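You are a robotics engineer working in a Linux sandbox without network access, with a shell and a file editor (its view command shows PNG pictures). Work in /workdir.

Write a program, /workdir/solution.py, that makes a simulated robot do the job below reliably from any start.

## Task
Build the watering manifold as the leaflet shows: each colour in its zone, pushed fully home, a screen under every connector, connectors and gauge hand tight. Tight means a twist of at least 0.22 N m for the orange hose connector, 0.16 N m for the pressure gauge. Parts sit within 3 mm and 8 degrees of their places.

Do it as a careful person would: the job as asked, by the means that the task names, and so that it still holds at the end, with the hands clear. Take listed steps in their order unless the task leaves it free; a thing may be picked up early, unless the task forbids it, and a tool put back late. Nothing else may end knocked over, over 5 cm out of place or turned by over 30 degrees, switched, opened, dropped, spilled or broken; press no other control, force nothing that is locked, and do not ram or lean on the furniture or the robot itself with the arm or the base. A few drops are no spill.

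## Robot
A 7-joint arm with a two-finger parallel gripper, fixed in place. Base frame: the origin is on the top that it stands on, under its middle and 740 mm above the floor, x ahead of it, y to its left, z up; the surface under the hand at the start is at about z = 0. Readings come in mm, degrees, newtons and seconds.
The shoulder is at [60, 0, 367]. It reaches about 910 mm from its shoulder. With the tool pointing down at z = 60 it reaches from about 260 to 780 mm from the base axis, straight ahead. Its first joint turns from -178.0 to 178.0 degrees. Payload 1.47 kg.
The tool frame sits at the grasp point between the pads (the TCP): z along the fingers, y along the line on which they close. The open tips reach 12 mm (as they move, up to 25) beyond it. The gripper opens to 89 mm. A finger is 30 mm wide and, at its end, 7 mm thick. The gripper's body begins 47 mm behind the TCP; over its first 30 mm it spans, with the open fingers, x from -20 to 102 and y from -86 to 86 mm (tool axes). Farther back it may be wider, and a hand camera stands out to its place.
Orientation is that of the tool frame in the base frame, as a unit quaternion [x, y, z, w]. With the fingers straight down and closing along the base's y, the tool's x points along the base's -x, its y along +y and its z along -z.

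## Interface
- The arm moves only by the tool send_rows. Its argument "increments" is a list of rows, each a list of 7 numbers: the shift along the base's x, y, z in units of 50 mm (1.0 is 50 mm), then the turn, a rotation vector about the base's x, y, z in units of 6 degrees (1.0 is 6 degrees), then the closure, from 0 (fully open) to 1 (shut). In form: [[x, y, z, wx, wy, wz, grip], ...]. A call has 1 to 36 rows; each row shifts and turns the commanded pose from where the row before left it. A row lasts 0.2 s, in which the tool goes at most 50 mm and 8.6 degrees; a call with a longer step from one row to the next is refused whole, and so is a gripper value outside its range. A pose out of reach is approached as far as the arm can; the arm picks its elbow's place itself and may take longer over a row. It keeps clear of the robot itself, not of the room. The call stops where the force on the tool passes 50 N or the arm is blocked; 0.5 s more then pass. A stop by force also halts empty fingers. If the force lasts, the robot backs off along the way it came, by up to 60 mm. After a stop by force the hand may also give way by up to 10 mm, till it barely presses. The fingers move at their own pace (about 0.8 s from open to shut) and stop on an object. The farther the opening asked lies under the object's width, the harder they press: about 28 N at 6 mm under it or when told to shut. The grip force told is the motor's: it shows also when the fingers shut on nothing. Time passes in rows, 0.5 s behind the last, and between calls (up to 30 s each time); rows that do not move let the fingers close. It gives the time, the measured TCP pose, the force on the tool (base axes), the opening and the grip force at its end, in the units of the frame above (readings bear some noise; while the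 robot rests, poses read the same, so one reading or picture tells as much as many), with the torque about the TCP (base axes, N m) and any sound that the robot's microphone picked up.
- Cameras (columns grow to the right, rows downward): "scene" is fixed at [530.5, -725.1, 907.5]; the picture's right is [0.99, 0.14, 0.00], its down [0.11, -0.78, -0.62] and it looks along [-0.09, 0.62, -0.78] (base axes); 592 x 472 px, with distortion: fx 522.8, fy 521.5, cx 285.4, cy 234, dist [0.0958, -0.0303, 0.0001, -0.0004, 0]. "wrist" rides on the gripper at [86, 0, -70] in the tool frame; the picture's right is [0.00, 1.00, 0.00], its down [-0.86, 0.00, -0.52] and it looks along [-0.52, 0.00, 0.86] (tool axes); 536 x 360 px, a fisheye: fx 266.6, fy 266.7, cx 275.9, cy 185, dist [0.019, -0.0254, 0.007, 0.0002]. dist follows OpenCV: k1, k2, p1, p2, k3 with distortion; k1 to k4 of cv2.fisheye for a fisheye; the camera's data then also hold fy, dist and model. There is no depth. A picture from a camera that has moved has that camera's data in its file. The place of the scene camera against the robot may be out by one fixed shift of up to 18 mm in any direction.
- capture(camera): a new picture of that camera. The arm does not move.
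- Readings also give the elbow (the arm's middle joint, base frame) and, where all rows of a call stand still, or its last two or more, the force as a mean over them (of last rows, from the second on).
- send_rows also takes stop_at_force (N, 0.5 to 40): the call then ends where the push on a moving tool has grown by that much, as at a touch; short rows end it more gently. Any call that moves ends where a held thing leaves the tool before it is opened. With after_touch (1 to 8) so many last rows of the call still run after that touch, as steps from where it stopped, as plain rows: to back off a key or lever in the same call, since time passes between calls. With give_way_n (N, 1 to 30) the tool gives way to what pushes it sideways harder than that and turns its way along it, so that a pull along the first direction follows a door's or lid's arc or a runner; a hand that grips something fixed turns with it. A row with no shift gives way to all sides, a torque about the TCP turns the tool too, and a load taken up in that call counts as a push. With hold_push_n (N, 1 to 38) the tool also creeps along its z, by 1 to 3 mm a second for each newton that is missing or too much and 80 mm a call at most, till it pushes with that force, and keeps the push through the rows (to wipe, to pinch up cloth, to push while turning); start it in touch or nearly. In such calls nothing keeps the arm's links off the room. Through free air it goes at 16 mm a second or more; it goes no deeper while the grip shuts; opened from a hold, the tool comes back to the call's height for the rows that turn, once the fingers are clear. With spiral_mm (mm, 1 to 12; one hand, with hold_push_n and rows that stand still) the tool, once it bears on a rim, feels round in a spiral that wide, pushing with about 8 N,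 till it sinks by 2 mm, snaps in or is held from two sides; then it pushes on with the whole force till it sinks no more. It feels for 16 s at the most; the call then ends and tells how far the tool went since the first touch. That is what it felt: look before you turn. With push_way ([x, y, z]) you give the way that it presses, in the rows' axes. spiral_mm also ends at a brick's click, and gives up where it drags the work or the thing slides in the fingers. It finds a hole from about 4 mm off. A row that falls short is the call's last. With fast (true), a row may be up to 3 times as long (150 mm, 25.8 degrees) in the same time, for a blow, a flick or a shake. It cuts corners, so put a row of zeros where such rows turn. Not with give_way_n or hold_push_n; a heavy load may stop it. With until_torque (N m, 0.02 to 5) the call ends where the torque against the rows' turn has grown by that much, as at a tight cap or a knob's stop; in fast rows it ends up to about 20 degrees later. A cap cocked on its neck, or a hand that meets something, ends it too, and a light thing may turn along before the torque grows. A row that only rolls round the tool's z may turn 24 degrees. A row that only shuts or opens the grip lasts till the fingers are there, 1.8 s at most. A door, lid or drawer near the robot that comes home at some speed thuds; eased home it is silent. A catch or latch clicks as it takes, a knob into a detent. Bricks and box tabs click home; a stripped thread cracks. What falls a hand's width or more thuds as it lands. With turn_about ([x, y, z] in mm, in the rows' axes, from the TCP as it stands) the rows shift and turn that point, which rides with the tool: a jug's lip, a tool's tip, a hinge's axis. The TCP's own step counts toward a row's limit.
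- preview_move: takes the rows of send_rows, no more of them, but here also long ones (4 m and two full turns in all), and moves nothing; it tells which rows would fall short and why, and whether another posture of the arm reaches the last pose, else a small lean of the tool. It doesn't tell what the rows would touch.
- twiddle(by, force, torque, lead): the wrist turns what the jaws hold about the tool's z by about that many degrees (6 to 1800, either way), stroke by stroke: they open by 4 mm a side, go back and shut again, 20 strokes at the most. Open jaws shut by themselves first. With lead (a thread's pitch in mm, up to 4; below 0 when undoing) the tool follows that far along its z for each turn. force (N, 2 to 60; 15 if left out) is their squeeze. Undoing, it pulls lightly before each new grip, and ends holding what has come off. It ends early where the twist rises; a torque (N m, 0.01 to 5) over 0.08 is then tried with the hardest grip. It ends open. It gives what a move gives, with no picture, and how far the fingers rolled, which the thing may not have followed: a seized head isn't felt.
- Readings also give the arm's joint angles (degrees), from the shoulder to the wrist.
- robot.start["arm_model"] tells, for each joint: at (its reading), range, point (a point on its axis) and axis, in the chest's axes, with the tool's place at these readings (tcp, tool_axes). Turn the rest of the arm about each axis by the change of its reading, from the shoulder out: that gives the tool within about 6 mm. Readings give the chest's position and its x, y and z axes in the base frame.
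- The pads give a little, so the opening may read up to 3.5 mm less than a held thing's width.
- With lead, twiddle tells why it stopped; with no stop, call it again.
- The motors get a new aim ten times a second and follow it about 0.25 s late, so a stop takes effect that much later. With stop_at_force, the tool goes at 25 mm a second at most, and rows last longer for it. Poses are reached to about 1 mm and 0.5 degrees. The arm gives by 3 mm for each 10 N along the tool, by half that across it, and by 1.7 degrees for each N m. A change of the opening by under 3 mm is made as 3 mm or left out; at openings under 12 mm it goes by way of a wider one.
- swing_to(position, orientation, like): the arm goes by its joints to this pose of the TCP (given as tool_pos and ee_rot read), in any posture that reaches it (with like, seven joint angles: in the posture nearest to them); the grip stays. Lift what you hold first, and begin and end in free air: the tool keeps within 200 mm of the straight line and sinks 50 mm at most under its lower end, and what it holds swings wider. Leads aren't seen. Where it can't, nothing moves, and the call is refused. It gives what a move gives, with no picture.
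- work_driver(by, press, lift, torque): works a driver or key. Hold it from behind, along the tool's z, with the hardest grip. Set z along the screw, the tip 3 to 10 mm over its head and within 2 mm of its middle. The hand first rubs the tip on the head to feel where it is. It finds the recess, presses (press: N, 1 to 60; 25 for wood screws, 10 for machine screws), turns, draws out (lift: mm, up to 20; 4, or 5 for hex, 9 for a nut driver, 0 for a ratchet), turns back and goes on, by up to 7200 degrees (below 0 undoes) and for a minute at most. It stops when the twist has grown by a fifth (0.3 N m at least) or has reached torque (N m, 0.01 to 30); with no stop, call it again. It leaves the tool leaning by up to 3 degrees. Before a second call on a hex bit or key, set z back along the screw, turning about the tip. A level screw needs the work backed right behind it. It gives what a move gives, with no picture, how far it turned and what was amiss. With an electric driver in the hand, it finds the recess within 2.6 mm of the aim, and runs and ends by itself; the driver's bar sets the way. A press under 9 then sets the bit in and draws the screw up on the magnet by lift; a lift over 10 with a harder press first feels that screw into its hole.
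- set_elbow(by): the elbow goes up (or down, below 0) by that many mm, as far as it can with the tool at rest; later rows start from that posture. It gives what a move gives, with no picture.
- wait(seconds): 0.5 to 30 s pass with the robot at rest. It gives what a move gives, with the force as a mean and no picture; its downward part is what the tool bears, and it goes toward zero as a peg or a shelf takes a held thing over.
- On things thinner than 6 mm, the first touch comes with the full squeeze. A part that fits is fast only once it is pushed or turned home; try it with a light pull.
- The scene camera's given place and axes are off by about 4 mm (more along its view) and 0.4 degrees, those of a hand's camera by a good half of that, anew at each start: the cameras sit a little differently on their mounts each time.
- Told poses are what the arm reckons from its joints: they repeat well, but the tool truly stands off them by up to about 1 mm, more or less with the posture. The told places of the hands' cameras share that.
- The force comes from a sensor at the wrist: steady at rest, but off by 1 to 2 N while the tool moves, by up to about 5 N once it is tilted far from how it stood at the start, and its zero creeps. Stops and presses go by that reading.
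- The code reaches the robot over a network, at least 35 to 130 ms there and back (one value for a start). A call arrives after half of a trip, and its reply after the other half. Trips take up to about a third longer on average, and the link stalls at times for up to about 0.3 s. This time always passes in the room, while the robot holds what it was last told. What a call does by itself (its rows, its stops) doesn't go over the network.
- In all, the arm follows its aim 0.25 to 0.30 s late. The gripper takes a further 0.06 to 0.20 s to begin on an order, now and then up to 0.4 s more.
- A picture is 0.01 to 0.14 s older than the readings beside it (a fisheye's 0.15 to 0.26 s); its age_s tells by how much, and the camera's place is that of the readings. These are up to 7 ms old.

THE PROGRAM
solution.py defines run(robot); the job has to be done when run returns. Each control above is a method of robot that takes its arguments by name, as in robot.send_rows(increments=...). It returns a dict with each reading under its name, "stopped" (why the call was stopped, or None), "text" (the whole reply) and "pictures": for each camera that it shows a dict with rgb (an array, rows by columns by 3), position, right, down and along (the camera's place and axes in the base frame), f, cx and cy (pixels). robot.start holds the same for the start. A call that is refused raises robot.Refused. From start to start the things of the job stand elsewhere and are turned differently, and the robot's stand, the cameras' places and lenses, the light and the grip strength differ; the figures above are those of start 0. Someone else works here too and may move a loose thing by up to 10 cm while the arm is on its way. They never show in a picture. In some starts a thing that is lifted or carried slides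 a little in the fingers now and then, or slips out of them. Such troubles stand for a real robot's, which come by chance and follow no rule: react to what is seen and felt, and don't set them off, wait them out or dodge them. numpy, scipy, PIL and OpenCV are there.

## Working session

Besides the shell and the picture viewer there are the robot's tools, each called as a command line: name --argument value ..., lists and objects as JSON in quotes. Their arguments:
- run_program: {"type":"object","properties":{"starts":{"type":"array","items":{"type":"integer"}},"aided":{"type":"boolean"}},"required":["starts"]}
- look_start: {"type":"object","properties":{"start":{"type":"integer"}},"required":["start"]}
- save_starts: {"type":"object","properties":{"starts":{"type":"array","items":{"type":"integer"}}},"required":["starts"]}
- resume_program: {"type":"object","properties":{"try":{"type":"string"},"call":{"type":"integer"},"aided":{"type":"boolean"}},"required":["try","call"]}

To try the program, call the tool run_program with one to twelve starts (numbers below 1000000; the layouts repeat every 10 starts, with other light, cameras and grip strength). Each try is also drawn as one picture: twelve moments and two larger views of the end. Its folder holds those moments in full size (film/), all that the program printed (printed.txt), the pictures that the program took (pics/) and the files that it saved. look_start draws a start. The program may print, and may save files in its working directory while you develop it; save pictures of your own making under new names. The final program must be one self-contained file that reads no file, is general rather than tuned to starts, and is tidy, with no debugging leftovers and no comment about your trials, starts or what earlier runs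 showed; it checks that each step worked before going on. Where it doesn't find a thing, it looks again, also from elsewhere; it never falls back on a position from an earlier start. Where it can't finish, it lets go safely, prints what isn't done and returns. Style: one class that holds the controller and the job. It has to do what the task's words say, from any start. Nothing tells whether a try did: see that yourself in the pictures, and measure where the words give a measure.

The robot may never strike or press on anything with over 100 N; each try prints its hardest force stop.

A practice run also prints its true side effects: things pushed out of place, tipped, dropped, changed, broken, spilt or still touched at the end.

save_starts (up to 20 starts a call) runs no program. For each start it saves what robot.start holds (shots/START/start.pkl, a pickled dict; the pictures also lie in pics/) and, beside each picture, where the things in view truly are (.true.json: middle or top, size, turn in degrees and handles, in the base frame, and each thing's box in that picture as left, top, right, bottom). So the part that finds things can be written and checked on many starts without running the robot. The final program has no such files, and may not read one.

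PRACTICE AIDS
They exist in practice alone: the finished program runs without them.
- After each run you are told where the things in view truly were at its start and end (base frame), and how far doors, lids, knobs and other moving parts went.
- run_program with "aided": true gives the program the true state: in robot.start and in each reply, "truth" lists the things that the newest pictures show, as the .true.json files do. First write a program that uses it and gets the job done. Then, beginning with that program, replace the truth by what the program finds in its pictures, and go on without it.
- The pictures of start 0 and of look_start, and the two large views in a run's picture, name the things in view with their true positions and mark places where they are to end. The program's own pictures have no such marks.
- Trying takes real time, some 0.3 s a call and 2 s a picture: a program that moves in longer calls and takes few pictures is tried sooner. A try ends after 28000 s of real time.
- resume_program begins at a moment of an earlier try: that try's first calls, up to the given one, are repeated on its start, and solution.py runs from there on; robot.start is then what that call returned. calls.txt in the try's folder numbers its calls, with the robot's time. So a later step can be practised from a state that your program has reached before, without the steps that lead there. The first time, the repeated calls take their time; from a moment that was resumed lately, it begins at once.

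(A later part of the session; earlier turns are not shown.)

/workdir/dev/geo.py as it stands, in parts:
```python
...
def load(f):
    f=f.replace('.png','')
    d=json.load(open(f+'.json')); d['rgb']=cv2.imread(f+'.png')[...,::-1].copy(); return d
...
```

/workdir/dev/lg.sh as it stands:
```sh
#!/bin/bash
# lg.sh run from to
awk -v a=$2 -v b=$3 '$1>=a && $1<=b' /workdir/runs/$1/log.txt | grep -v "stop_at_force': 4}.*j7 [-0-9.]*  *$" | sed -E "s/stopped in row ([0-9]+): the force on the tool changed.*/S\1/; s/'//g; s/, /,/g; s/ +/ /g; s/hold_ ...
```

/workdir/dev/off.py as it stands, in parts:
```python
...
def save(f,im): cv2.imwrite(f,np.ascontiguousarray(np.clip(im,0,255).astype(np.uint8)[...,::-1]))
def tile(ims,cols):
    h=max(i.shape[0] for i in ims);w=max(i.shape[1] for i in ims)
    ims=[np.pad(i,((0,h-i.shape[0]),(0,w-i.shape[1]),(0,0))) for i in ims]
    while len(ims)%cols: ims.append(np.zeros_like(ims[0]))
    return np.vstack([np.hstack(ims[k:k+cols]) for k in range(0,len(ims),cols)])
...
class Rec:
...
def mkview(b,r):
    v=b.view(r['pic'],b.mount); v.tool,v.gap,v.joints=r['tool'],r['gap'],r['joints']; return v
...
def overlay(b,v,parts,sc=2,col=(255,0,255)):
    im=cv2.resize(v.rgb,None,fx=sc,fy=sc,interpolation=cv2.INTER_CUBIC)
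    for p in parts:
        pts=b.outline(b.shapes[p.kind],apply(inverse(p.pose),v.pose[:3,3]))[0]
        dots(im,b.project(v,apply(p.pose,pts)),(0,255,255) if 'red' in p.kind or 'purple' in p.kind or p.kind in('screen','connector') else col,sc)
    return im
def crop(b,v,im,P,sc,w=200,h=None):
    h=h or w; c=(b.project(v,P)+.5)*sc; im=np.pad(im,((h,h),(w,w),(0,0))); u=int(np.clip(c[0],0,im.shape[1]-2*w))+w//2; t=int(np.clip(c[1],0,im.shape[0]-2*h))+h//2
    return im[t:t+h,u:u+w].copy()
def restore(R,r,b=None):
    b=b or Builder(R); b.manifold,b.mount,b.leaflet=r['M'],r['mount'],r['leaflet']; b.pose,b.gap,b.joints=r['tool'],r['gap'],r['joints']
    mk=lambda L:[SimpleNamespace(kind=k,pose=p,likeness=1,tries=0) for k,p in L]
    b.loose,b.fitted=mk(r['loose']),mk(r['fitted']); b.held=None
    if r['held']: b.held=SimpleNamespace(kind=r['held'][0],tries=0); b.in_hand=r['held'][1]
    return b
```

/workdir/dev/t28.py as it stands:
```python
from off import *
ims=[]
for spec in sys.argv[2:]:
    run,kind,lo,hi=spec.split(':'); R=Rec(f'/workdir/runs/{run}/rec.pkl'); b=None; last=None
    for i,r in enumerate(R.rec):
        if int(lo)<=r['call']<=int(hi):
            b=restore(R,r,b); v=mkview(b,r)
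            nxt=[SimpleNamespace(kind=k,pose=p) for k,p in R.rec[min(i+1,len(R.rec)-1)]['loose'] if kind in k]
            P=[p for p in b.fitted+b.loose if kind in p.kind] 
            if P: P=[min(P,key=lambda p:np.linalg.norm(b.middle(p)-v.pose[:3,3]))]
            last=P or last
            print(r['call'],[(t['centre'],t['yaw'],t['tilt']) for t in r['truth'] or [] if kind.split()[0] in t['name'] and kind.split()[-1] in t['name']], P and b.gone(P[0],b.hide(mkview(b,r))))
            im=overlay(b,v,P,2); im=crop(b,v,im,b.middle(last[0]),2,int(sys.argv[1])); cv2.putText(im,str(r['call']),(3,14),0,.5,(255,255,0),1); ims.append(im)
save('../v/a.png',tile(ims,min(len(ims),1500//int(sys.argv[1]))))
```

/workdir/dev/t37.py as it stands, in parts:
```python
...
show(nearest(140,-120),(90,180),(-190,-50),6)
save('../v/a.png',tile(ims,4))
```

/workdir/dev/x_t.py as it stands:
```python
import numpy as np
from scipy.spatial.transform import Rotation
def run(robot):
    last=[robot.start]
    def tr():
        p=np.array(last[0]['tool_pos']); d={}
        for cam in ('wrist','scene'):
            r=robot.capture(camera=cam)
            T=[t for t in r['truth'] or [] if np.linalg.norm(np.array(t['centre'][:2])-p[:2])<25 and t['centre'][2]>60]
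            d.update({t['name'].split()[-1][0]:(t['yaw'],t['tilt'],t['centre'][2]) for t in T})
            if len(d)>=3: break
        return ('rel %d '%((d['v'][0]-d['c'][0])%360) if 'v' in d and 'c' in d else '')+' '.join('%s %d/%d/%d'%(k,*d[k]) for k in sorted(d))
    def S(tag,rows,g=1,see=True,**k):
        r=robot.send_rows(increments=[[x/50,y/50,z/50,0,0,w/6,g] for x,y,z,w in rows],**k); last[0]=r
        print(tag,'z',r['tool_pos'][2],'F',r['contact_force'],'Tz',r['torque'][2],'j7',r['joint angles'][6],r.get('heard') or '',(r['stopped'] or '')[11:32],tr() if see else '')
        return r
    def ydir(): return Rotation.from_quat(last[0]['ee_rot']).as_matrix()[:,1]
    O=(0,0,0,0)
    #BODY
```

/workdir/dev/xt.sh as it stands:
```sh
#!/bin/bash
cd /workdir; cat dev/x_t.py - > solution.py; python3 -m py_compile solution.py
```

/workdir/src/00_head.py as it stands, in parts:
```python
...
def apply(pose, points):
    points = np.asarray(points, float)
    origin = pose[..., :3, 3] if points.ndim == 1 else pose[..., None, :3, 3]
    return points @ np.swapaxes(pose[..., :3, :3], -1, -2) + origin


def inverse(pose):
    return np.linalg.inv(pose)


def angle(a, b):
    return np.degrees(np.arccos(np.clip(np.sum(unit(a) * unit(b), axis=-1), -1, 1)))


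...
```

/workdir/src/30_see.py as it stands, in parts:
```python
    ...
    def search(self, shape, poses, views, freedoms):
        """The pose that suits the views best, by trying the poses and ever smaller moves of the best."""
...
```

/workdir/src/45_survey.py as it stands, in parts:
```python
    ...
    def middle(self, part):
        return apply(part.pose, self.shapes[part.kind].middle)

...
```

run_program --starts '[100,113,124,137,149,158]'

```text
start 100: the program ran to its end; ended at 2084 s after 1248 calls; force stops 1, the hardest at 50 N; side effects: none; picture: runs/051_start100/film.png
truly, at the start (base frame, mm): filter screen middle [271.0, -112.0, 9.0], turned -98.0 degrees; filter screen middle [426.0, 260.0, 9.0], turned -134.0 degrees; filter screen middle [524.0, -161.0, 8.0], turned -78.0 degrees; white riser middle [481.0, 110.0, 13.0], turned 27.0 degrees; red shut-off valve middle [469.0, -308.0, 16.0], turned 68.0 degrees; orange hose connector middle [349.0, 134.0, 20.0], turned 77.0 degrees; grey riser middle [439.0, -69.0, 13.0], turned 34.0 degrees; blue shut-off valve middle [698.0, -292.0, 16.0], turned 153.0 degrees; orange hose connector middle [491.0, 249.0, 20.0], turned 44.0 degrees; purple riser middle [648.0, -52.0, 13.0], turned 22.0 degrees; green shut-off valve middle [725.0, -144.0, 19.0], turned -105.0 degrees; orange hose connector middle [874.0, -121.0, 20.0], turned 150.0 degrees; pressure gauge middle [617.0, -225.0, 22.0], turned -131.0 degrees; plywood screen holder middle [465.0, -158.0, 13.0], turned -45.0 degrees; manifold leaflet middle [711.0, 89.0, 133.0], turned -45.0 degrees
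truly, at the end (base frame, mm): white riser middle [465.0, 12.0, 84.0], turned -126.0 degrees; red shut-off valve middle [460.0, 8.0, 129.0], turned -46.0 degrees; orange hose connector middle [465.0, 13.0, 172.0], turned -148.0 degrees; grey riser middle [521.0, -45.0, 91.0], turned -82.0 degrees; blue shut-off valve middle [517.0, -49.0, 143.0], turned -45.0 degrees; orange hose connector middle [522.0, -44.0, 186.0], turned -73.0 degrees; purple riser middle [578.0, -101.0, 98.0], turned -100.0 degrees; green shut-off valve middle [573.0, -106.0, 157.0], turned -43.0 degrees; orange hose connector middle [578.0, -101.0, 200.0], turned -3.0 degrees; pressure gauge middle [634.0, -158.0, 83.0], turned -82.0 degrees; plywood screen holder middle [464.0, -158.0, 13.0], turned -45.0 degrees; manifold leaflet middle [711.0, 89.0, 133.0], turned -45.0 degrees
221 Setback: the white riser has not gone home
413 Setback: the purple riser has not gone home
1248 The manifold is built.
calls 1248 clock 2084.2 cpu 99

start 113: the program ran to its end; ended at 2217 s after 1325 calls; force stops 0; side effects: none; picture: runs/051_start113/film.png
truly, at the start (base frame, mm): filter screen middle [720.0, -163.0, 9.0], turned 123.0 degrees; filter screen middle [461.0, -271.0, 9.0], turned -120.0 degrees; filter screen middle [560.0, -176.0, 9.0], turned -140.0 degrees; white riser middle [269.0, -139.0, 13.0], turned -108.0 degrees; red shut-off valve middle [817.0, -177.0, 16.0], turned -123.0 degrees; orange hose connector middle [299.0, 62.0, 20.0], turned 124.0 degrees; grey riser middle [538.0, 37.0, 13.0], turned 34.0 degrees; blue shut-off valve middle [380.0, -205.0, 16.0], turned -104.0 degrees; orange hose connector middle [220.0, -8.0, 20.0], turned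 178.0 degrees; purple riser middle [417.0, 149.0, 13.0], turned -104.0 degrees; green shut-off valve middle [566.0, -369.0, 16.0], turned 96.0 degrees; orange hose connector middle [737.0, -245.0, 20.0], turned 126.0 degrees; pressure gauge middle [677.0, -103.0, 22.0], turned 43.0 degrees; yellow stem plug middle [356.0, 222.0, 7.0], turned 135.0 degrees; white stem plug middle [353.0, 282.0, 7.0], turned 135.0 degrees; blue stem plug middle [349.0, 342.0, 7.0], turned 135.0 degrees
truly, at the end (base frame, mm): white riser middle [465.0, 12.0, 84.0], turned -75.0 degrees; red shut-off valve middle [460.0, 7.0, 129.0], turned -45.0 degrees; orange hose connector middle [466.0, 12.0, 172.0], turned -156.0 degrees; grey riser middle [521.0, -45.0, 91.0], turned -108.0 degrees; blue shut-off valve middle [517.0, -49.0, 143.0], turned -45.0 degrees; orange hose connector middle [522.0, -44.0, 186.0], turned -36.0 degrees; purple riser middle [578.0, -101.0, 98.0], turned -126.0 degrees; green shut-off valve middle [573.0, -106.0, 157.0], turned -45.0 degrees; orange hose connector middle [578.0, -101.0, 200.0], turned 170.0 degrees; pressure gauge middle [634.0, -158.0, 83.0], turned 101.0 degrees; plywood screen holder middle [465.0, -158.0, 13.0], turned -45.0 degrees; manifold leaflet middle [689.0, 100.0, 133.0], turned -46.0 degrees
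214 Setback: the white riser has not gone home
297 Setback: the fingers met something on their way to the grey riser
377 Setback: the grey riser has not gone home
523 Setback: the purple riser has not gone home
1325 The manifold is built.
calls 1325 clock 2217.2 cpu 102

start 124: the program ran to its end; ended at 2410 s after 1496 calls; force stops 0; side effects: none; picture: runs/051_start124/film.png
truly, at the start (base frame, mm): filter screen middle [40.0, -429.0, 9.0], turned 151.0 degrees; filter screen middle [322.0, -190.0, 9.0], turned -19.0 degrees; filter screen middle [320.0, -256.0, 9.0], turned -162.0 degrees; white riser middle [100.0, -345.0, 13.0], turned 85.0 degrees; red shut-off valve middle [38.0, -700.0, 16.0], turned 171.0 degrees; orange hose connector middle [374.0, -455.0, 20.0], turned 136.0 degrees; grey riser middle [374.0, -335.0, 13.0], turned -35.0 degrees; blue shut-off valve middle [45.0, -513.0, 16.0], turned 52.0 degrees; orange hose connector middle [80.0, -280.0, 20.0], turned 82.0 degrees; purple riser middle [149.0, -219.0, 13.0], turned 158.0 degrees; green shut-off valve middle [197.0, -705.0, 16.0], turned 6.0 degrees; orange hose connector middle [86.0, -607.0, 20.0], turned 38.0 degrees; pressure gauge middle [271.0, -712.0, 22.0], turned -93.0 degrees; plywood screen holder middle [167.0, -490.0, 13.0], turned -90.0 degrees
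truly, at the end (base frame, mm): white riser middle [287.0, -370.0, 84.0], turned -124.0 degrees; red shut-off valve middle [281.0, -370.0, 129.0], turned -91.0 degrees; orange hose connector middle [287.0, -530.0, 200.0], turned -121.0 degrees; grey riser middle [287.0, -450.0, 91.0], turned -175.0 degrees; blue shut-off valve middle [281.0, -450.0, 143.0], turned -90.0 degrees; orange hose connector middle [288.0, -450.0, 186.0], turned 60.0 degrees; purple riser middle [287.0, -530.0, 98.0], turned -167.0 degrees; green shut-off valve middle [280.0, -530.0, 157.0], turned -91.0 degrees; orange hose connector middle [288.0, -371.0, 172.0], turned -15.0 degrees; pressure gauge middle [287.0, -610.0, 83.0], turned 159.0 degrees; plywood screen holder middle [167.0, -490.0, 13.0], turned -90.0 degrees; manifold leaflet middle [516.0, -490.0, 133.0], turned -90.0 degrees
58 Setback: the gauge has been moved
100 Setback: the gauge slipped out of the fingers
233 Setback: the gauge does not come to lie so that it can be fitted
436 Setback: the grey riser has slid in the fingers
518 Setback: the grey riser has not gone home
665 Setback: the purple riser has not gone home
868 Setback: the green valve has slid in the fingers
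1038 Setback: the fingers met something on their way to the connector
1496 The manifold is built.
calls 1496 clock 2410.3 cpu 141

start 137: the program ran to its end; ended at 2375 s after 1469 calls; force stops 0; side effects: none; picture: runs/051_start137/film.png
truly, at the start (base frame, mm): filter screen middle [572.0, 171.0, 7.0], turned 152.0 degrees; filter screen middle [379.0, 220.0, 15.0], turned 58.0 degrees; filter screen middle [675.0, 303.0, 7.0], turned -123.0 degrees; white riser middle [630.0, 409.0, 11.0], turned 156.0 degrees; red shut-off valve middle [442.0, 37.0, 17.0], turned 88.0 degrees; orange hose connector middle [674.0, 51.0, 18.0], turned -53.0 degrees; grey riser middle [614.0, 225.0, 11.0], turned 100.0 degrees; blue shut-off valve middle [209.0, 183.0, 14.0], turned -108.0 degrees; orange hose connector middle [520.0, 309.0, 18.0], turned -6.0 degrees; purple riser middle [373.0, 349.0, 11.0], turned 43.0 degrees; green shut-off valve middle [294.0, 18.0, 14.0], turned -131.0 degrees; orange hose connector middle [203.0, 103.0, 18.0], turned -90.0 degrees; pressure gauge middle [309.0, 196.0, 20.0], turned -62.0 degrees; manifold leaflet middle [410.0, -116.0, 131.0], turned -180.0 degrees; plywood screen holder middle [410.0, 233.0, 11.0], turned 180.0 degrees; yellow stem plug middle [755.0, 41.0, 5.0], turned 0.0 degrees
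truly, at the end (base frame, mm): white riser middle [530.0, 113.0, 82.0], turned 122.0 degrees; red shut-off valve middle [530.0, 120.0, 127.0], turned 180.0 degrees; orange hose connector middle [530.0, 113.0, 170.0], turned 89.0 degrees; grey riser middle [450.0, 113.0, 89.0], turned 79.0 degrees; blue shut-off valve middle [450.0, 120.0, 141.0], turned -179.0 degrees; orange hose connector middle [450.0, 113.0, 184.0], turned 109.0 degrees; purple riser middle [370.0, 113.0, 96.0], turned 86.0 degrees; green shut-off valve middle [370.0, 120.0, 155.0], turned 180.0 degrees; orange hose connector middle [370.0, 113.0, 198.0], turned 26.0 degrees; pressure gauge middle [290.0, 113.0, 81.0], turned 152.0 degrees; plywood screen holder middle [410.0, 233.0, 11.0], turned 180.0 degrees; manifold leaflet middle [410.0, -116.0, 131.0], turned -180.0 degrees
210 Setback: the white riser has not gone home
345 Setback: the purple riser has slid in the fingers
421 Setback: the purple riser has not gone home
452 Setback: the purple riser has slid in the fingers
531 Setback: the red valve does not go into its place
566 Setback: the red valve does not go into its place
602 Setback: the red valve does not go into its place
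634 Setback: the red valve does not go into its place
668 Setback: the red valve does not go into its place
820 Setback: the green valve has slid in the fingers
960 Setback: the screen slipped out of the fingers
1469 The manifold is built.
calls 1469 clock 2375.2 cpu 137

start 149: the program ran to its end; ended at 1977 s after 1162 calls; force stops 0; side effects: none; picture: runs/051_start149/film.png
truly, at the start (base frame, mm): filter screen middle [262.0, 226.0, 7.0], turned -34.0 degrees; filter screen middle [359.0, 255.0, 7.0], turned 115.0 degrees; filter screen middle [503.0, -23.0, 7.0], turned -158.0 degrees; white riser middle [524.0, 309.0, 11.0], turned 7.0 degrees; red shut-off valve middle [189.0, -28.0, 14.0], turned -51.0 degrees; orange hose connector middle [740.0, 140.0, 18.0], turned -96.0 degrees; grey riser middle [785.0, -104.0, 11.0], turned 70.0 degrees; blue shut-off valve middle [423.0, -16.0, 18.0], turned -132.0 degrees; orange hose connector middle [719.0, 65.0, 18.0], turned 134.0 degrees; purple riser middle [587.0, 130.0, 11.0], turned 90.0 degrees; green shut-off valve middle [367.0, 367.0, 14.0], turned -17.0 degrees; orange hose connector middle [457.0, 258.0, 18.0], turned -98.0 degrees; pressure gauge middle [657.0, 224.0, 20.0], turned 68.0 degrees; manifold leaflet middle [460.0, -166.0, 131.0], turned -180.0 degrees; plywood screen holder middle [460.0, 183.0, 11.0], turned 180.0 degrees; yellow tube middle [805.0, 98.0, 3.0]
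truly, at the end (base frame, mm): white riser middle [580.0, 63.0, 82.0], turned 60.0 degrees; red shut-off valve middle [580.0, 70.0, 127.0], turned -180.0 degrees; orange hose connector middle [500.0, 63.0, 184.0], turned 54.0 degrees; grey riser middle [500.0, 63.0, 89.0], turned -169.0 degrees; blue shut-off valve middle [500.0, 70.0, 141.0], turned -180.0 degrees; orange hose connector middle [581.0, 63.0, 170.0], turned -156.0 degrees; purple riser middle [420.0, 63.0, 96.0], turned 76.0 degrees; green shut-off valve middle [420.0, 70.0, 155.0], turned -180.0 degrees; orange hose connector middle [420.0, 63.0, 198.0], turned 83.0 degrees; pressure gauge middle [340.0, 63.0, 81.0], turned 138.0 degrees; plywood screen holder middle [460.0, 183.0, 11.0], turned 180.0 degrees; manifold leaflet middle [460.0, -166.0, 131.0], turned -180.0 degrees
211 Setback: the white riser has not gone home
288 Setback: the grey riser has been moved
500 Setback: the fingers shut to 44 mm on the blue valve, not to 39 mm
1162 The manifold is built.
calls 1162 clock 1976.6 cpu 96

start 158: the program ran to its end; ended at 1862 s after 1082 calls; force stops 0; side effects: none; picture: runs/051_start158/film.png
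truly, at the start (base frame, mm): filter screen middle [347.0, -229.0, 9.0], turned -79.0 degrees; filter screen middle [119.0, -170.0, 9.0], turned 38.0 degrees; filter screen middle [431.0, 146.0, 9.0], turned 177.0 degrees; white riser middle [545.0, 34.0, 13.0], turned 171.0 degrees; red shut-off valve middle [195.0, -302.0, 16.0], turned -149.0 degrees; orange hose connector middle [361.0, 142.0, 20.0], turned 144.0 degrees; grey riser middle [437.0, -143.0, 13.0], turned 113.0 degrees; blue shut-off valve middle [214.0, 12.0, 16.0], turned -39.0 degrees; orange hose connector middle [691.0, -65.0, 20.0], turned 76.0 degrees; purple riser middle [491.0, 106.0, 13.0], turned -69.0 degrees; green shut-off valve middle [252.0, -405.0, 16.0], turned -135.0 degrees; orange hose connector middle [278.0, 60.0, 20.0], turned 160.0 degrees; pressure gauge middle [403.0, 38.0, 22.0], turned 53.0 degrees; yellow stem plug middle [495.0, 219.0, 7.0], turned 45.0 degrees; white stem plug middle [527.0, 251.0, 7.0], turned 45.0 degrees; blue stem plug middle [559.0, 283.0, 7.0], turned 45.0 degrees
truly, at the end (base frame, mm): white riser middle [436.0, -40.0, 84.0], turned 56.0 degrees; red shut-off valve middle [431.0, -36.0, 129.0], turned -134.0 degrees; orange hose connector middle [380.0, -97.0, 186.0], turned 12.0 degrees; grey riser middle [380.0, -97.0, 91.0], turned -126.0 degrees; blue shut-off valve middle [375.0, -92.0, 143.0], turned -136.0 degrees; orange hose connector middle [436.0, -40.0, 172.0], turned 80.0 degrees; purple riser middle [323.0, -154.0, 98.0], turned -114.0 degrees; green shut-off valve middle [319.0, -149.0, 157.0], turned -135.0 degrees; orange hose connector middle [324.0, -154.0, 200.0], turned -169.0 degrees; pressure gauge middle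 [267.0, -210.0, 83.0], turned 155.0 degrees; plywood screen holder middle [267.0, -40.0, 13.0], turned -135.0 degrees; manifold leaflet middle [513.0, -287.0, 133.0], turned -135.0 degrees
302 Setback: the purple riser has not gone home
500 Setback: the green valve slipped out of the fingers
1082 The manifold is built.
calls 1082 clock 1861.4 cpu 94
```

```bash
cd /workdir; dev/lg.sh 051_start137 478 705 175 | grep -v " : " | grep -v "carry\|let_go\|has_slid\|plan_grasp\| grasp \|examine\|bring\|set_down\|sf: 2\|fit red" | cut -c1-150 | head -70
```

```text
 479 771.6 -> False purple riser M[ 39.6 0.2 145.2] tilt 0
 481 773.7 {sf: 3} [376.2,129.9,121.5] F [0.3,-1.3,0.5] T [0.0,0.03,-0.11] gap 26.9 j7 151.4 S7
 482 775.7 {hp: 9,spiral_mm: 4} [378.7,132.4,103.8] F [0.0,-0.6,1.5] T [0.05,0.01,-0.05] gap 26.9 j7 151.7 stopped in row 3: it sank and bears again,o
 484 785.2 press purple riser 41
 487 790.8 feel 
 489 792.8 {sf: 3} [370.1,111.8,166.2] F [0.4,-0.2,-0.1] T [0.02,0.06,0.0] gap 0.0 j7 141.5 S14
 489 796.1 -> -0.79
 500 807.8 {} [369.9,111.9,164.6] F [-0.4,-0.2,20.5] T [-0.13,0.16,-0.02] gap 0.0 j7 141.8 snap 
 501 810.5 feel 
 503 811.5 {sf: 3} [369.2,111.2,164.6] F [0.5,0.1,-0.2] T [0.01,0.09,0.0] gap 0.0 j7 141.4 S15
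 503 815.1 -> -2.39
 504 816.0 -> -2.39
 513 827.2 -> red valve M[-32.1 75.2 18.6] tilt 90
 513 827.2 -> lean 17 b75 s-1 w33+16 room 3.8 q [ -1. 18. -1. 136. 15. 41. -14.]
 523 843.2 -> gap 34.0
 527 850.0 -> False red valve M[-126.7 2. 175.3] tilt 0
 529 852.2 {sf: 3} [529.5,132.9,118.5] F [0.6,-0.3,-0.4] T [-0.01,0.0,0.01] gap 34.0 j7 143.8 S6
 530 854.1 {hp: 9,spiral_mm: 4} [530.3,134.9,112.1] F [-0.3,-0.7,1.5] T [-0.11,0.01,0.0] gap 33.6 j7 143.6 stopped in row 3: it sank and bears again,o
 531 858.5 !! Setback: the red valve does not go into its place
 535 863.7 {sf: 3} [307.0,363.5,52.2] F [0.6,0.0,-0.7] T [0.02,0.12,0.01] gap 33.6 j7 54.8 
 544 878.1 -> red valve M[ 74.2 -250.1 15.7] tilt 90
 544 878.1 -> lean 15 b75 s29 w38+16 room 14.0 q [ 41. 25. 5. 126. 21. 36. 51.]
 556 896.0 -> gap 38.9
 560 901.2 -> False red valve M[-126.8 1.8 175.6] tilt 0
 564 905.0 {sf: 3} [523.4,130.5,150.4] F [-0.4,-0.3,-0.1] T [-0.08,-0.03,0.07] gap 38.9 j7 147.0 S4
 565 906.2 {hp: 9,spiral_mm: 4} [523.5,134.7,143.1] F [-0.1,0.0,1.6] T [-0.18,-0.05,0.07] gap 38.4 j7 147.9 stopped in row 3: it sank and bears again,
 566 912.3 !! Setback: the red valve does not go into its place
 570 917.5 {sf: 3} [334.5,349.6,50.6] F [0.4,-0.2,-0.5] T [0.04,0.06,0.0] gap 38.4 j7 53.0 
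 579 932.0 -> red valve M[ 75.8 -245.1 15.8] tilt 90
 579 932.0 -> lean 14 b75 s29 w38+16 room 14.1 q [ 45. 24. 0. 128. 25. 35. 52.]
 591 949.8 -> gap 38.4
 595 954.9 -> False red valve M[-126.9 1.8 175.5] tilt 0
 599 958.8 {sf: 3} [524.3,129.9,152.0] F [-0.6,-0.5,-0.1] T [-0.06,-0.02,0.06] gap 38.4 j7 148.0 S4
 600 960.1 {hp: 9,spiral_mm: 4} [523.6,133.5,144.3] F [-0.3,-0.7,2.1] T [-0.14,0.0,0.01] gap 38.4 j7 148.9 stopped in row 3: it sank and bears again,o
 602 967.2 !! Setback: the red valve does not go into its place
 606 972.7 {sf: 3} [334.6,349.1,49.9] F [0.4,0.0,-0.8] T [0.02,0.09,0.0] gap 38.4 j7 55.0 
 615 987.2 -> red valve M[ 77. -245.4 15.8] tilt 90
 615 987.2 -> lean 14 b75 s29 w38+16 room 14.1 q [ 45. 24. 1. 129. 25. 35. 52.]
 625 1003.6 -> gap 38.4
 629 1008.7 -> False red valve M[-126.3 3.9 175.5] tilt 0
 631 1011.1 {sf: 3} [529.2,129.8,151.4] F [0.0,-0.9,0.7] T [0.05,0.01,0.0] gap 38.4 j7 144.5 S4
 632 1012.4 {hp: 9,spiral_mm: 4} [529.7,134.0,143.9] F [-0.1,-0.8,2.7] T [-0.04,0.03,-0.03] gap 38.4 j7 144.6 stopped in row 3: it sank and bears agai
 634 1019.7 !! Setback: the red valve does not go into its place
 638 1024.9 {sf: 3} [334.4,349.3,49.8] F [1.1,0.1,-0.6] T [-0.01,0.17,0.03] gap 38.4 j7 56.3 
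 647 1039.3 -> red valve M[ 76.5 -245.4 15.8] tilt 90
 647 1039.3 -> lean 18 b75 s29 w38+16 room 8.3 q [ 26. 21. 20. 139. 32. 20. 40.]
 659 1057.5 -> gap 38.9
 663 1063.5 -> False red valve M[-125.9 3.8 175.1] tilt 0
 665 1065.9 {sf: 3} [525.9,130.6,151.2] F [0.3,-0.6,0.1] T [-0.03,0.0,-0.03] gap 38.9 j7 145.2 S4
 666 1067.2 {hp: 9,spiral_mm: 4} [526.5,134.9,143.6] F [0.1,-0.8,2.1] T [-0.09,0.03,-0.04] gap 38.9 j7 145.5 stopped in row 3: it sank and bears again
 668 1074.5 !! Setback: the red valve does not go into its place
 672 1081.3 {sf: 3} [334.1,349.4,50.3] F [0.8,0.1,-0.6] T [-0.01,0.12,0.01] gap 38.9 j7 56.9 
 681 1095.2 -> red valve M[ 76. -245.6 15.8] tilt 90
 681 1095.2 -> lean 17 b75 s29 w38+16 room 8.3 q [ 59. 21. -12. 136. 51. 28. 26.]
 693 1113.7 -> gap 38.9
 697 1119.8 -> False red valve M[-125.9 3.6 175. ] tilt 0
 701 1123.7 {sf: 3} [526.7,131.9,150.0] F [0.5,-0.1,-0.5] T [-0.05,0.0,0.0] gap 38.4 j7 147.1 S3
 702 1124.8 {hp: 9,spiral_mm: 4} [526.7,135.2,136.6] F [0.5,-0.1,0.7] T [-0.07,0.01,-0.01] gap 38.4 j7 147.1 stopped in row 3: it sank and bears again
 704 1138.1 press red valve 41
```

```bash
cd /workdir/dev; cat > t38.py <<'EOF'
import re,glob,numpy as np,sys
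MT={0:(550,-73,0,-45),1:(550,-73,0,-45),3:(550,-73,0,-45),2:(460,63,-2,180),9:(460,63,-2,180),5:(510,63,-2,180),6:(460,113,-2,180),7:(410,113,-2,180),4:(287,-490,0,-90),8:(352,-125,0,-135)}
vec=lambda s:np.array([float(x) for x in re.findall(r'-?\d+\.?\d*',s)])
rows=[]
for d in sorted(sum((glob.glob('/workdir/runs/'+p+'*') for p in sys.argv[1:]),[])):
    st=int(d.split('start')[1]); m=MT[st%10]; cur=None
    for l in open(d+'/log.txt'):
        a=re.search(r' bring (\w+ (?:valve|riser)) (\d)',l)
        if a: cur=dict(kind=a[1].split()[1],port=int(a[2]),st=st); continue
        if ' bring ' in l or ' press ' in l: cur=None
        if cur is None: continue
        a=re.search(r'lean (\d+) b(\d+) s(-?\d+)',l)
        if a: cur['hold']=a.groups()
        a=re.search(r'-> False .* err \[(.*)\] truetilt (\d+)',l)
        if a: cur['err']=vec(a[1]); cur['tt']=int(a[2])
        a=re.search(r"stop_at_force': 3} (\[.*?\])",l)
        if a and 'p1' not in cur: cur['p0']=vec(a[1]); cur['t']=('stopped' in l)
        a=re.search(r"spiral_mm.*?} (\[.*?\])",l)
        if a: cur['p1']=vec(a[1])
        if ('let_go' in l or 'does not go' in l) and 'p0' in cur and 'hold' in cur:
            X=(-120,-40,40)[cur['port']]; ax=np.array(m[:2])+X*np.array([np.cos(np.radians(m[3])),np.sin(np.radians(m[3]))])
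            out=ax-cur['p0'][:2]; r=np.linalg.norm(out); out/=r; side=np.array([-out[1],out[0]])
            sh=cur.get('p1',cur['p0'])-cur['p0']; e=cur.get('err',np.full(3,np.nan))
            rows.append((cur['kind'],int(cur['hold'][1]),int(cur['hold'][2]),r,-e[:2]@out,-e[:2]@side,-e[2],cur.get('tt',np.nan),'p1' in cur,sh[:2]@out,sh[:2]@side,sh[2],'does not' in l,st)); cur=None
for kind in ('riser','valve'):
    for b in sorted({r[1] for r in rows}):
        A=np.array([r[1:] for r in rows if r[0]==kind and r[1]==b],float)
        if len(A):
            S=A[A[:,7]>0]
            print(kind,'b',b,'n',len(A),'true-est(out,side,z)',np.nanmean(A[:,3:6],0).round(1),np.nanstd(A[:,3:6],0).round(1),'tilt',np.nanmean(A[:,6]).round(1),'spirals',len(S),'shift',S[:,8:11].mean(0).round(1),S[:,8:11].std(0).round(1),'fails',A[:,11].sum())
EOF
python3 -W ignore t38.py 046 050 051
```

```text
riser b 74 n 14 true-est(out,side,z) [-0.2 -0.1 -0. ] [0.6 0.4 0.6] tilt 90.1 spirals 4 shift [ -0.    0.1 -14.1] [0.9 0.6 3.6] fails 0.0
riser b 75 n 54 true-est(out,side,z) [-0.4  0.  -0.2] [0.8 0.5 0.7] tilt 76.4 spirals 30 shift [ -0.7   0.4 -16.6] [1.4 1.2 2.3] fails 0.0
riser b 89 n 31 true-est(out,side,z) [-0.3  0.  -0.1] [0.8 0.6 0.7] tilt 55.0 spirals 13 shift [ -0.8   0.4 -17. ] [1.2 1.3 0.7] fails 0.0
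valve b 59 n 4 true-est(out,side,z) [-0.1 -0.6  0.6] [0.5 0.3 0.2] tilt 1.0 spirals 4 shift [ -0.7   0.3 -10.8] [0.6 0.2 1.7] fails 0.0
valve b 60 n 3 true-est(out,side,z) [-0.2  0.7  0.4] [0. 0. 0.] tilt 2.0 spirals 3 shift [-0.6 -0.1 -9.8] [0.5 0.2 1.6] fails 0.0
valve b 74 n 5 true-est(out,side,z) [-1.   0.3  0.2] [0.3 0.7 0.5] tilt 0.6 spirals 5 shift [-0.7 -0.  -9.4] [0.3 0.3 2.4] fails 0.0
valve b 75 n 27 true-est(out,side,z) [-0.1 -0.1 -0.3] [0.7 0.4 1.1] tilt 0.9 spirals 27 shift [-1.3  0.3 -8.6] [1.3 0.5 2.3] fails 6.0
valve b 89 n 23 true-est(out,side,z) [-0.4  0.   0.1] [0.9 0.5 0.9] tilt 0.4 spirals 20 shift [-0.6  0.2 -9.5] [1.2 0.5 2.6] fails 0.0
valve b 90 n 3 true-est(out,side,z) [-0.6 -0.1 -0.7] [0. 0. 0.] tilt 0.0 spirals 3 shift [-1.2  0.8 -9.8] [0.8 0.3 2.6] fails 0.0
valve b 104 n 1 true-est(out,side,z) [nan nan nan] [nan nan nan] tilt nan spirals 0 shift [nan nan nan] [nan nan nan] fails 0.0
```

```bash
cd /workdir; dev/lg.sh 051_start124 38 262 175 | grep -v " : " | grep -v "carry\|let_go\|has_slid\| grasp \|examine\|bring\|sf: [23]\|fit g\|plan_grasp" | cut -c1-130 | head -60
```

```text
 44 51.9 -> [ 287.1 -489.9 0.2 -0. -0. -90. ] [ 0.8 2.8 -0.8 -0.3 -0.2 0. ]
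 51 86.7 -> gauge M[222.6 -15.7 21.2] tilt 0
 51 86.7 -> None
 51 86.7 -> lean 14 b14 s20 w49+16 room 5.8 q [-71. 57. -4. 73. 5. 35. -1.]
 58 96.7 !! Setback: the gauge has been moved
 65 105.9 -> gauge M[253.6 40. 21.2] tilt 180
 65 105.9 -> None
 65 105.9 -> lean 30 b149 s32 w49+16 room 5.7 q [ -65. 62. -5. 73. -28. 20. -128.]
 75 120.9 -> gap 49.2
 75 120.9 set_down
 88 141.2 -> gauge M[ -4.5 -347.5 24.9] tilt 90
 88 141.2 -> None
 88 141.2 -> lean 30 b59 s25 w49+16 room 15.2 q [-113. 31. -6. 119. 52. 44. 45.]
 100 158.5 {} [-74.3,-478.1,84.0] F [0.7,-0.9,-0.2] T [0.1,0.11,0.02] gap 32.9 j7 45.9 stopped in row 5: the held thing left the t
 100 160.6 !! Setback: the gauge slipped out of the fingers
 101 162.2 hunt gauge 
 110 172.4 -> gauge M[ 25.3 -303.2 21.2] tilt 180
 110 172.4 -> None
 110 172.4 -> lean 30 b149 s29 w49+16 room 8.2 q [-114. 39. 2. 107. 37. 50. 46.]
 119 187.9 -> gap 48.7
 119 187.9 set_down
 132 209.3 -> gauge M[ -3.8 -348.4 25.4] tilt 93
 132 209.3 -> None
 132 209.3 -> lean 33 b59 s22 w49+16 room 8.8 q [-115. 33. -5. 118. 55. 46. 42.]
 143 228.2 -> gap 49.2
 143 228.2 set_down
 162 258.2 -> gauge M[ -10. -358.5 21.2] tilt 180
 162 258.2 -> None
 162 258.2 -> lean 30 b149 s29 w49+16 room 8.2 q [-90. 30. -3. 123. -53. 37. -49.]
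 171 274.3 -> gap 49.2
 171 274.3 set_down
 184 294.2 -> gauge M[ -8.9 -346.5 24.8] tilt 89
 184 294.2 -> None
 184 294.2 -> lean 29 b59 s22 w49+16 room 9.2 q [-117. 31. -1. 121. 51. 40. 47.]
 196 314.9 -> gap 49.2
 196 314.9 set_down
 215 344.8 -> gauge M[ -13.7 -362.7 21.3] tilt 180
 215 344.8 -> None
 215 344.8 -> lean 59 b120 s26 w49+16 room 4.9 q [-143. 63. 15. 81. 33. 80. -144.]
 227 363.7 -> gap 49.2
 227 363.7 set_down
 233 376.2 !! Setback: the gauge does not come to lie so that it can be fitted
 240 383.6 -> gauge M[ -4. -353.8 24.6] tilt 88
 240 383.6 -> None
 240 383.6 -> lean 27 b59 s22 w49+16 room 9.5 q [-116. 27. 1. 128. 62. 29. 54.]
 253 405.0 -> gap 49.2
 253 405.0 set_down
```

```bash
cd /workdir; dev/lg.sh 051_start124 143 156 175 | cut -c1-130; dev/lg.sh 051_start124 253 275 175 | cut -c1-130 | head -12; cd dev; export OMP_NUM_THREADS=1 OPENBLAS_NUM_THREADS=1; cat > t39.py <<'EOF'
from off import *
R=Rec('/workdir/runs/051_start124/rec.pkl')
for r in R.rec:
    if r['call'] in range(150,160) or r['call'] in range(200,210) or r['call'] in range(256,266):
        print(r['call'],[(apply(inverse(r['M']),p[:3,3]).round(1),round(angle(p[:3,2],Z))) for k,p in r['loose'] if k=='gauge'])
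EOF
python3 t39.py; python3 t28.py 210 "051_start124:gauge:128:141" "051_start124:gauge:150:163" >/dev/null
```

```text
 143 228.2 -> gap 49.2
 143 228.2 set_down
 143 228.2 carry 
 146 233.7 {sf: 3} [-82.0,-478.2,46.4] F [1.2,-1.4,-1.1] T [0.09,0.11,0.12] gap 49.2 j7 -145.7 
 147 235.7 {sf: 2} [-81.8,-478.6,26.8] F [1.3,-1.9,-1.3] T [0.13,0.07,0.19] gap 49.2 j7 -146.5 
 147 240.3 let_go 
 149 242.9 examine gauge
 253 405.0 -> gap 49.2
 253 405.0 set_down
 253 405.0 carry 
 256 410.8 {sf: 3} [-81.2,-479.1,46.4] F [0.7,-1.3,-1.2] T [0.07,0.05,0.12] gap 48.7 j7 -147.9 
 257 412.8 {sf: 2} [-80.9,-478.4,30.8] F [1.0,-0.6,0.3] T [0.06,0.1,0.06] gap 48.7 j7 -148.6 S18
 257 416.9 let_go 
 259 419.5 examine gauge
 266 427.3 -> gauge M[ -8.9 -353.7 21.3] tilt 0
 266 427.3 plan_grasp gauge 
 266 427.3 -> lean 0 b0 s18 w49+16 room 21.1 q [-102. 27. -2. 122. 2. 30. -48.]
 266 427.3 grasp gauge 
 275 442.3 -> gap 49.2
153 [(array([  -9.7, -360. ,   -7.7]), 0)]
156 [(array([  -9.7, -360. ,   -7.7]), 0)]
159 [(array([ -10.8, -358.5,   42.5]), 180)]
206 [(array([ -10. , -359.9,   -8.7]), 0)]
209 [(array([ -10. , -359.9,   -8.7]), 0)]
263 [(array([ -10. , -359.9,   -3.3]), 0)]
```

View /workdir/v/a.png

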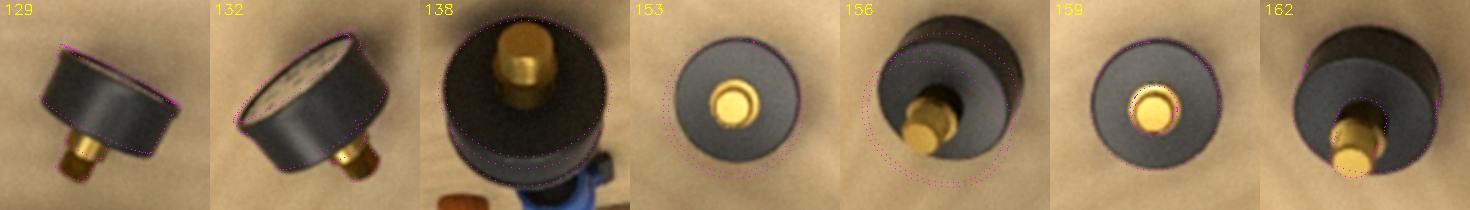

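```bash
cd /workdir; grep -n " 2\(2[5-9]\|3[0-9]\)\.[0-9] s" runs/051_start124/calls.txt | head -8; dev/xt.sh <<'EOF'
    def G():
        r=robot.capture(camera='wrist'); print(r['tool_pos'],r['finger_gap'],[(t['centre'],t['tilt']) for t in r['truth'] if 'gauge' in t['name']])
    G()
    for k in range(4):
        S('d',[(0,0,-4,0)]*3,see=False,stop_at_force=2); G()
EOF
```

```text
141:141 225.0 s send_rows
142:142 226.6 s send_rows
143:143 228.2 s send_rows
144:144 231.0 s swing_to
145:145 233.7 s swing_to
146:146 235.7 s send_rows
```

resume_program --try "051_start124" --call 145 --aided true

```text
start 124: the program crashed; ended at 234 s after 1 calls; force stops 0; side effects: mf gauge is still touched; picture: runs/052_start124/film.png
truly, at the start (base frame, mm): filter screen middle [40.0, -429.0, 9.0], turned 151.0 degrees; filter screen middle [322.0, -190.0, 9.0], turned -19.0 degrees; filter screen middle [320.0, -256.0, 9.0], turned -162.0 degrees; white riser middle [100.0, -345.0, 13.0], turned 85.0 degrees; red shut-off valve middle [38.0, -700.0, 16.0], turned 171.0 degrees; orange hose connector middle [374.0, -455.0, 20.0], turned 136.0 degrees; grey riser middle [374.0, -335.0, 13.0], turned -35.0 degrees; blue shut-off valve middle [45.0, -513.0, 16.0], turned 52.0 degrees; orange hose connector middle [80.0, -280.0, 20.0], turned 82.0 degrees; purple riser middle [149.0, -219.0, 13.0], turned 158.0 degrees; green shut-off valve middle [197.0, -705.0, 16.0], turned 6.0 degrees; orange hose connector middle [86.0, -607.0, 20.0], turned 38.0 degrees; pressure gauge middle [271.0, -712.0, 22.0], turned -93.0 degrees; plywood screen holder middle [167.0, -490.0, 13.0], turned -90.0 degrees
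truly, at the end (base frame, mm): filter screen middle [40.0, -429.0, 9.0], turned 151.0 degrees; filter screen middle [322.0, -190.0, 9.0], turned -19.0 degrees; filter screen middle [320.0, -256.0, 9.0], turned -162.0 degrees; white riser middle [100.0, -345.0, 13.0], turned 85.0 degrees; red shut-off valve middle [38.0, -700.0, 16.0], turned 171.0 degrees; orange hose connector middle [374.0, -455.0, 20.0], turned 136.0 degrees; grey riser middle [374.0, -335.0, 13.0], turned -35.0 degrees; blue shut-off valve middle [48.0, -515.0, 16.0], turned 74.0 degrees; orange hose connector middle [80.0, -280.0, 20.0], turned 82.0 degrees; purple riser middle [149.0, -219.0, 13.0], turned 158.0 degrees; green shut-off valve middle [197.0, -705.0, 16.0], turned 6.0 degrees; orange hose connector middle [86.0, -607.0, 20.0], turned 38.0 degrees; pressure gauge middle [-74.0, -480.0, 89.0], turned 71.0 degrees; plywood screen holder middle [167.0, -490.0, 13.0], turned -90.0 degrees; yellow stem plug middle [145.0, -145.0, 7.0], turned 90.0 degrees
Traceback (most recent call last):
  File "solution.py", line 22, in run
    G()
    ~^^
  File "solution.py", line 21, in G
    r=robot.capture(camera='wrist'); print(r['tool_pos'],r['finger_gap'],[(t['centre'],t['tilt']) for t in r['truth'] if 'gauge' in t['name']])
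                                           ~^^^^^^^^^^^^
KeyError: 'tool_pos'
```

```bash
cd /workdir/dev; ls ../runs/052_start124/pics | head; python3 - <<'EOF'
import cv2,glob,json,numpy as np
fs=sorted(glob.glob('/workdir/runs/052_start124/pics/*wrist.png')); im=cv2.imread(fs[-1]); cv2.imwrite('/workdir/v/a.png',im)
for f in glob.glob('/workdir/runs/052_start124/pics/*true.json'): print([t for t in json.load(open(f)) if 'gauge' in t['name']])
EOF
```

```text
173_wrist.json
173_wrist.png
```

View /workdir/v/a.png

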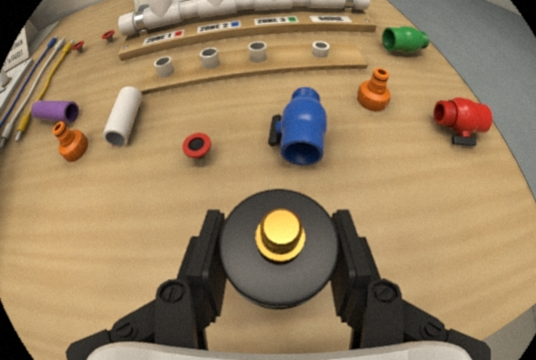

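```bash
cd /workdir; for r in runs/046* runs/050* runs/051*; do grep -h -B3 "slipped out" $r/log.txt | grep -v "^--" | sed -E 's/ +/ /g' | cut -c1-170 | grep -v Setback | tail -2 | sed "s|^|${r:5} |"; done; cd dev; export OMP_NUM_THREADS=1 OPENBLAS_NUM_THREADS=1; cat > t40.py <<'EOF'
from off import *
import re
ims=[]
for d in sys.argv[1:]:
    R=Rec(f'/workdir/runs/{d}/rec.pkl'); b=None
    for l in open(f'/workdir/runs/{d}/log.txt'):
        if 'has slid' in l:
            c=int(l.split()[0]); r=[r for r in R.rec if r['call']==c][0]; b=restore(R,r,b); v=mkview(b,r)
            p=SimpleNamespace(kind=b.held.kind,pose=b.pose@b.in_hand); im=crop(b,v,overlay(b,v,[p],1),b.middle(p),1,230); cv2.putText(im,d+' %d'%c,(3,14),0,.45,(255,255,0),1); ims.append(im)
save('../v/a.png',tile(ims,6))
EOF
python3 t40.py 051_start124 051_start137
```

```text
046_start0  570 966.7 carry 0
046_start0  571 966.7 . swin {} [695.2, -98.9, 83.5] F [-0.2, 1.1, 0.3] T [-0.14, -0.02, -0.05] gap 0.0 j7 24.9 the held thing left the tool; the commanded pose is now the measured 
046_start2  310 541.8 carry 0
046_start2  311 541.8 . swin {} [558.4, -116.7, 314.6] F [-0.6, -0.4, 0.2] T [0.06, -0.07, 0.03] gap 0.0 j7 152.0 the held thing left the tool; the commanded pose is now the measure
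046_start7  427 750.7 . send {'stop_at_force': 4} [446.0, 27.0, 39.5] F [0.6, -1.1, 4.7] T [0.22, 0.0, 0.0] gap 54.7 j7 -14.4 
046_start7  429 754.3 . send {} [442.4, 28.3, 78.1] F [0.7, -0.4, 0.2] T [0.07, 0.08, 0.0] gap 0.0 j7 -12.2 stopped in row 4: the held thing left the tool; the commanded pose is 
051_start124  98 155.9 . send {'stop_at_force': 4} [-75.3, -478.6, 39.8] F [0.7, -0.4, 0.1] T [0.04, 0.12, -0.01] gap 65.5 j7 41.3 
051_start124  100 158.5 . send {} [-74.3, -478.1, 84.0] F [0.7, -0.9, -0.2] T [0.1, 0.11, 0.02] gap 32.9 j7 45.9 stopped in row 5: the held thing left the tool; the commanded pose is 
051_start137  959 1503.1 carry 0
051_start137  960 1503.1 . swin {} [430.9, 158.2, 258.8] F [0.4, -1.1, -0.5] T [0.16, 0.09, -0.01] gap 0.0 j7 106.0 thud the held thing left the tool; the commanded pose is now the me
051_start158  498 846.1 carry 0
051_start158  500 848.8 . swin {} [141.6, -414.6, 236.9] F [-5.6, -0.4, 4.0] T [-0.19, -0.52, -0.21] gap 0.0 j7 58.6 thud the held thing left the tool; the commanded pose is now the m
```

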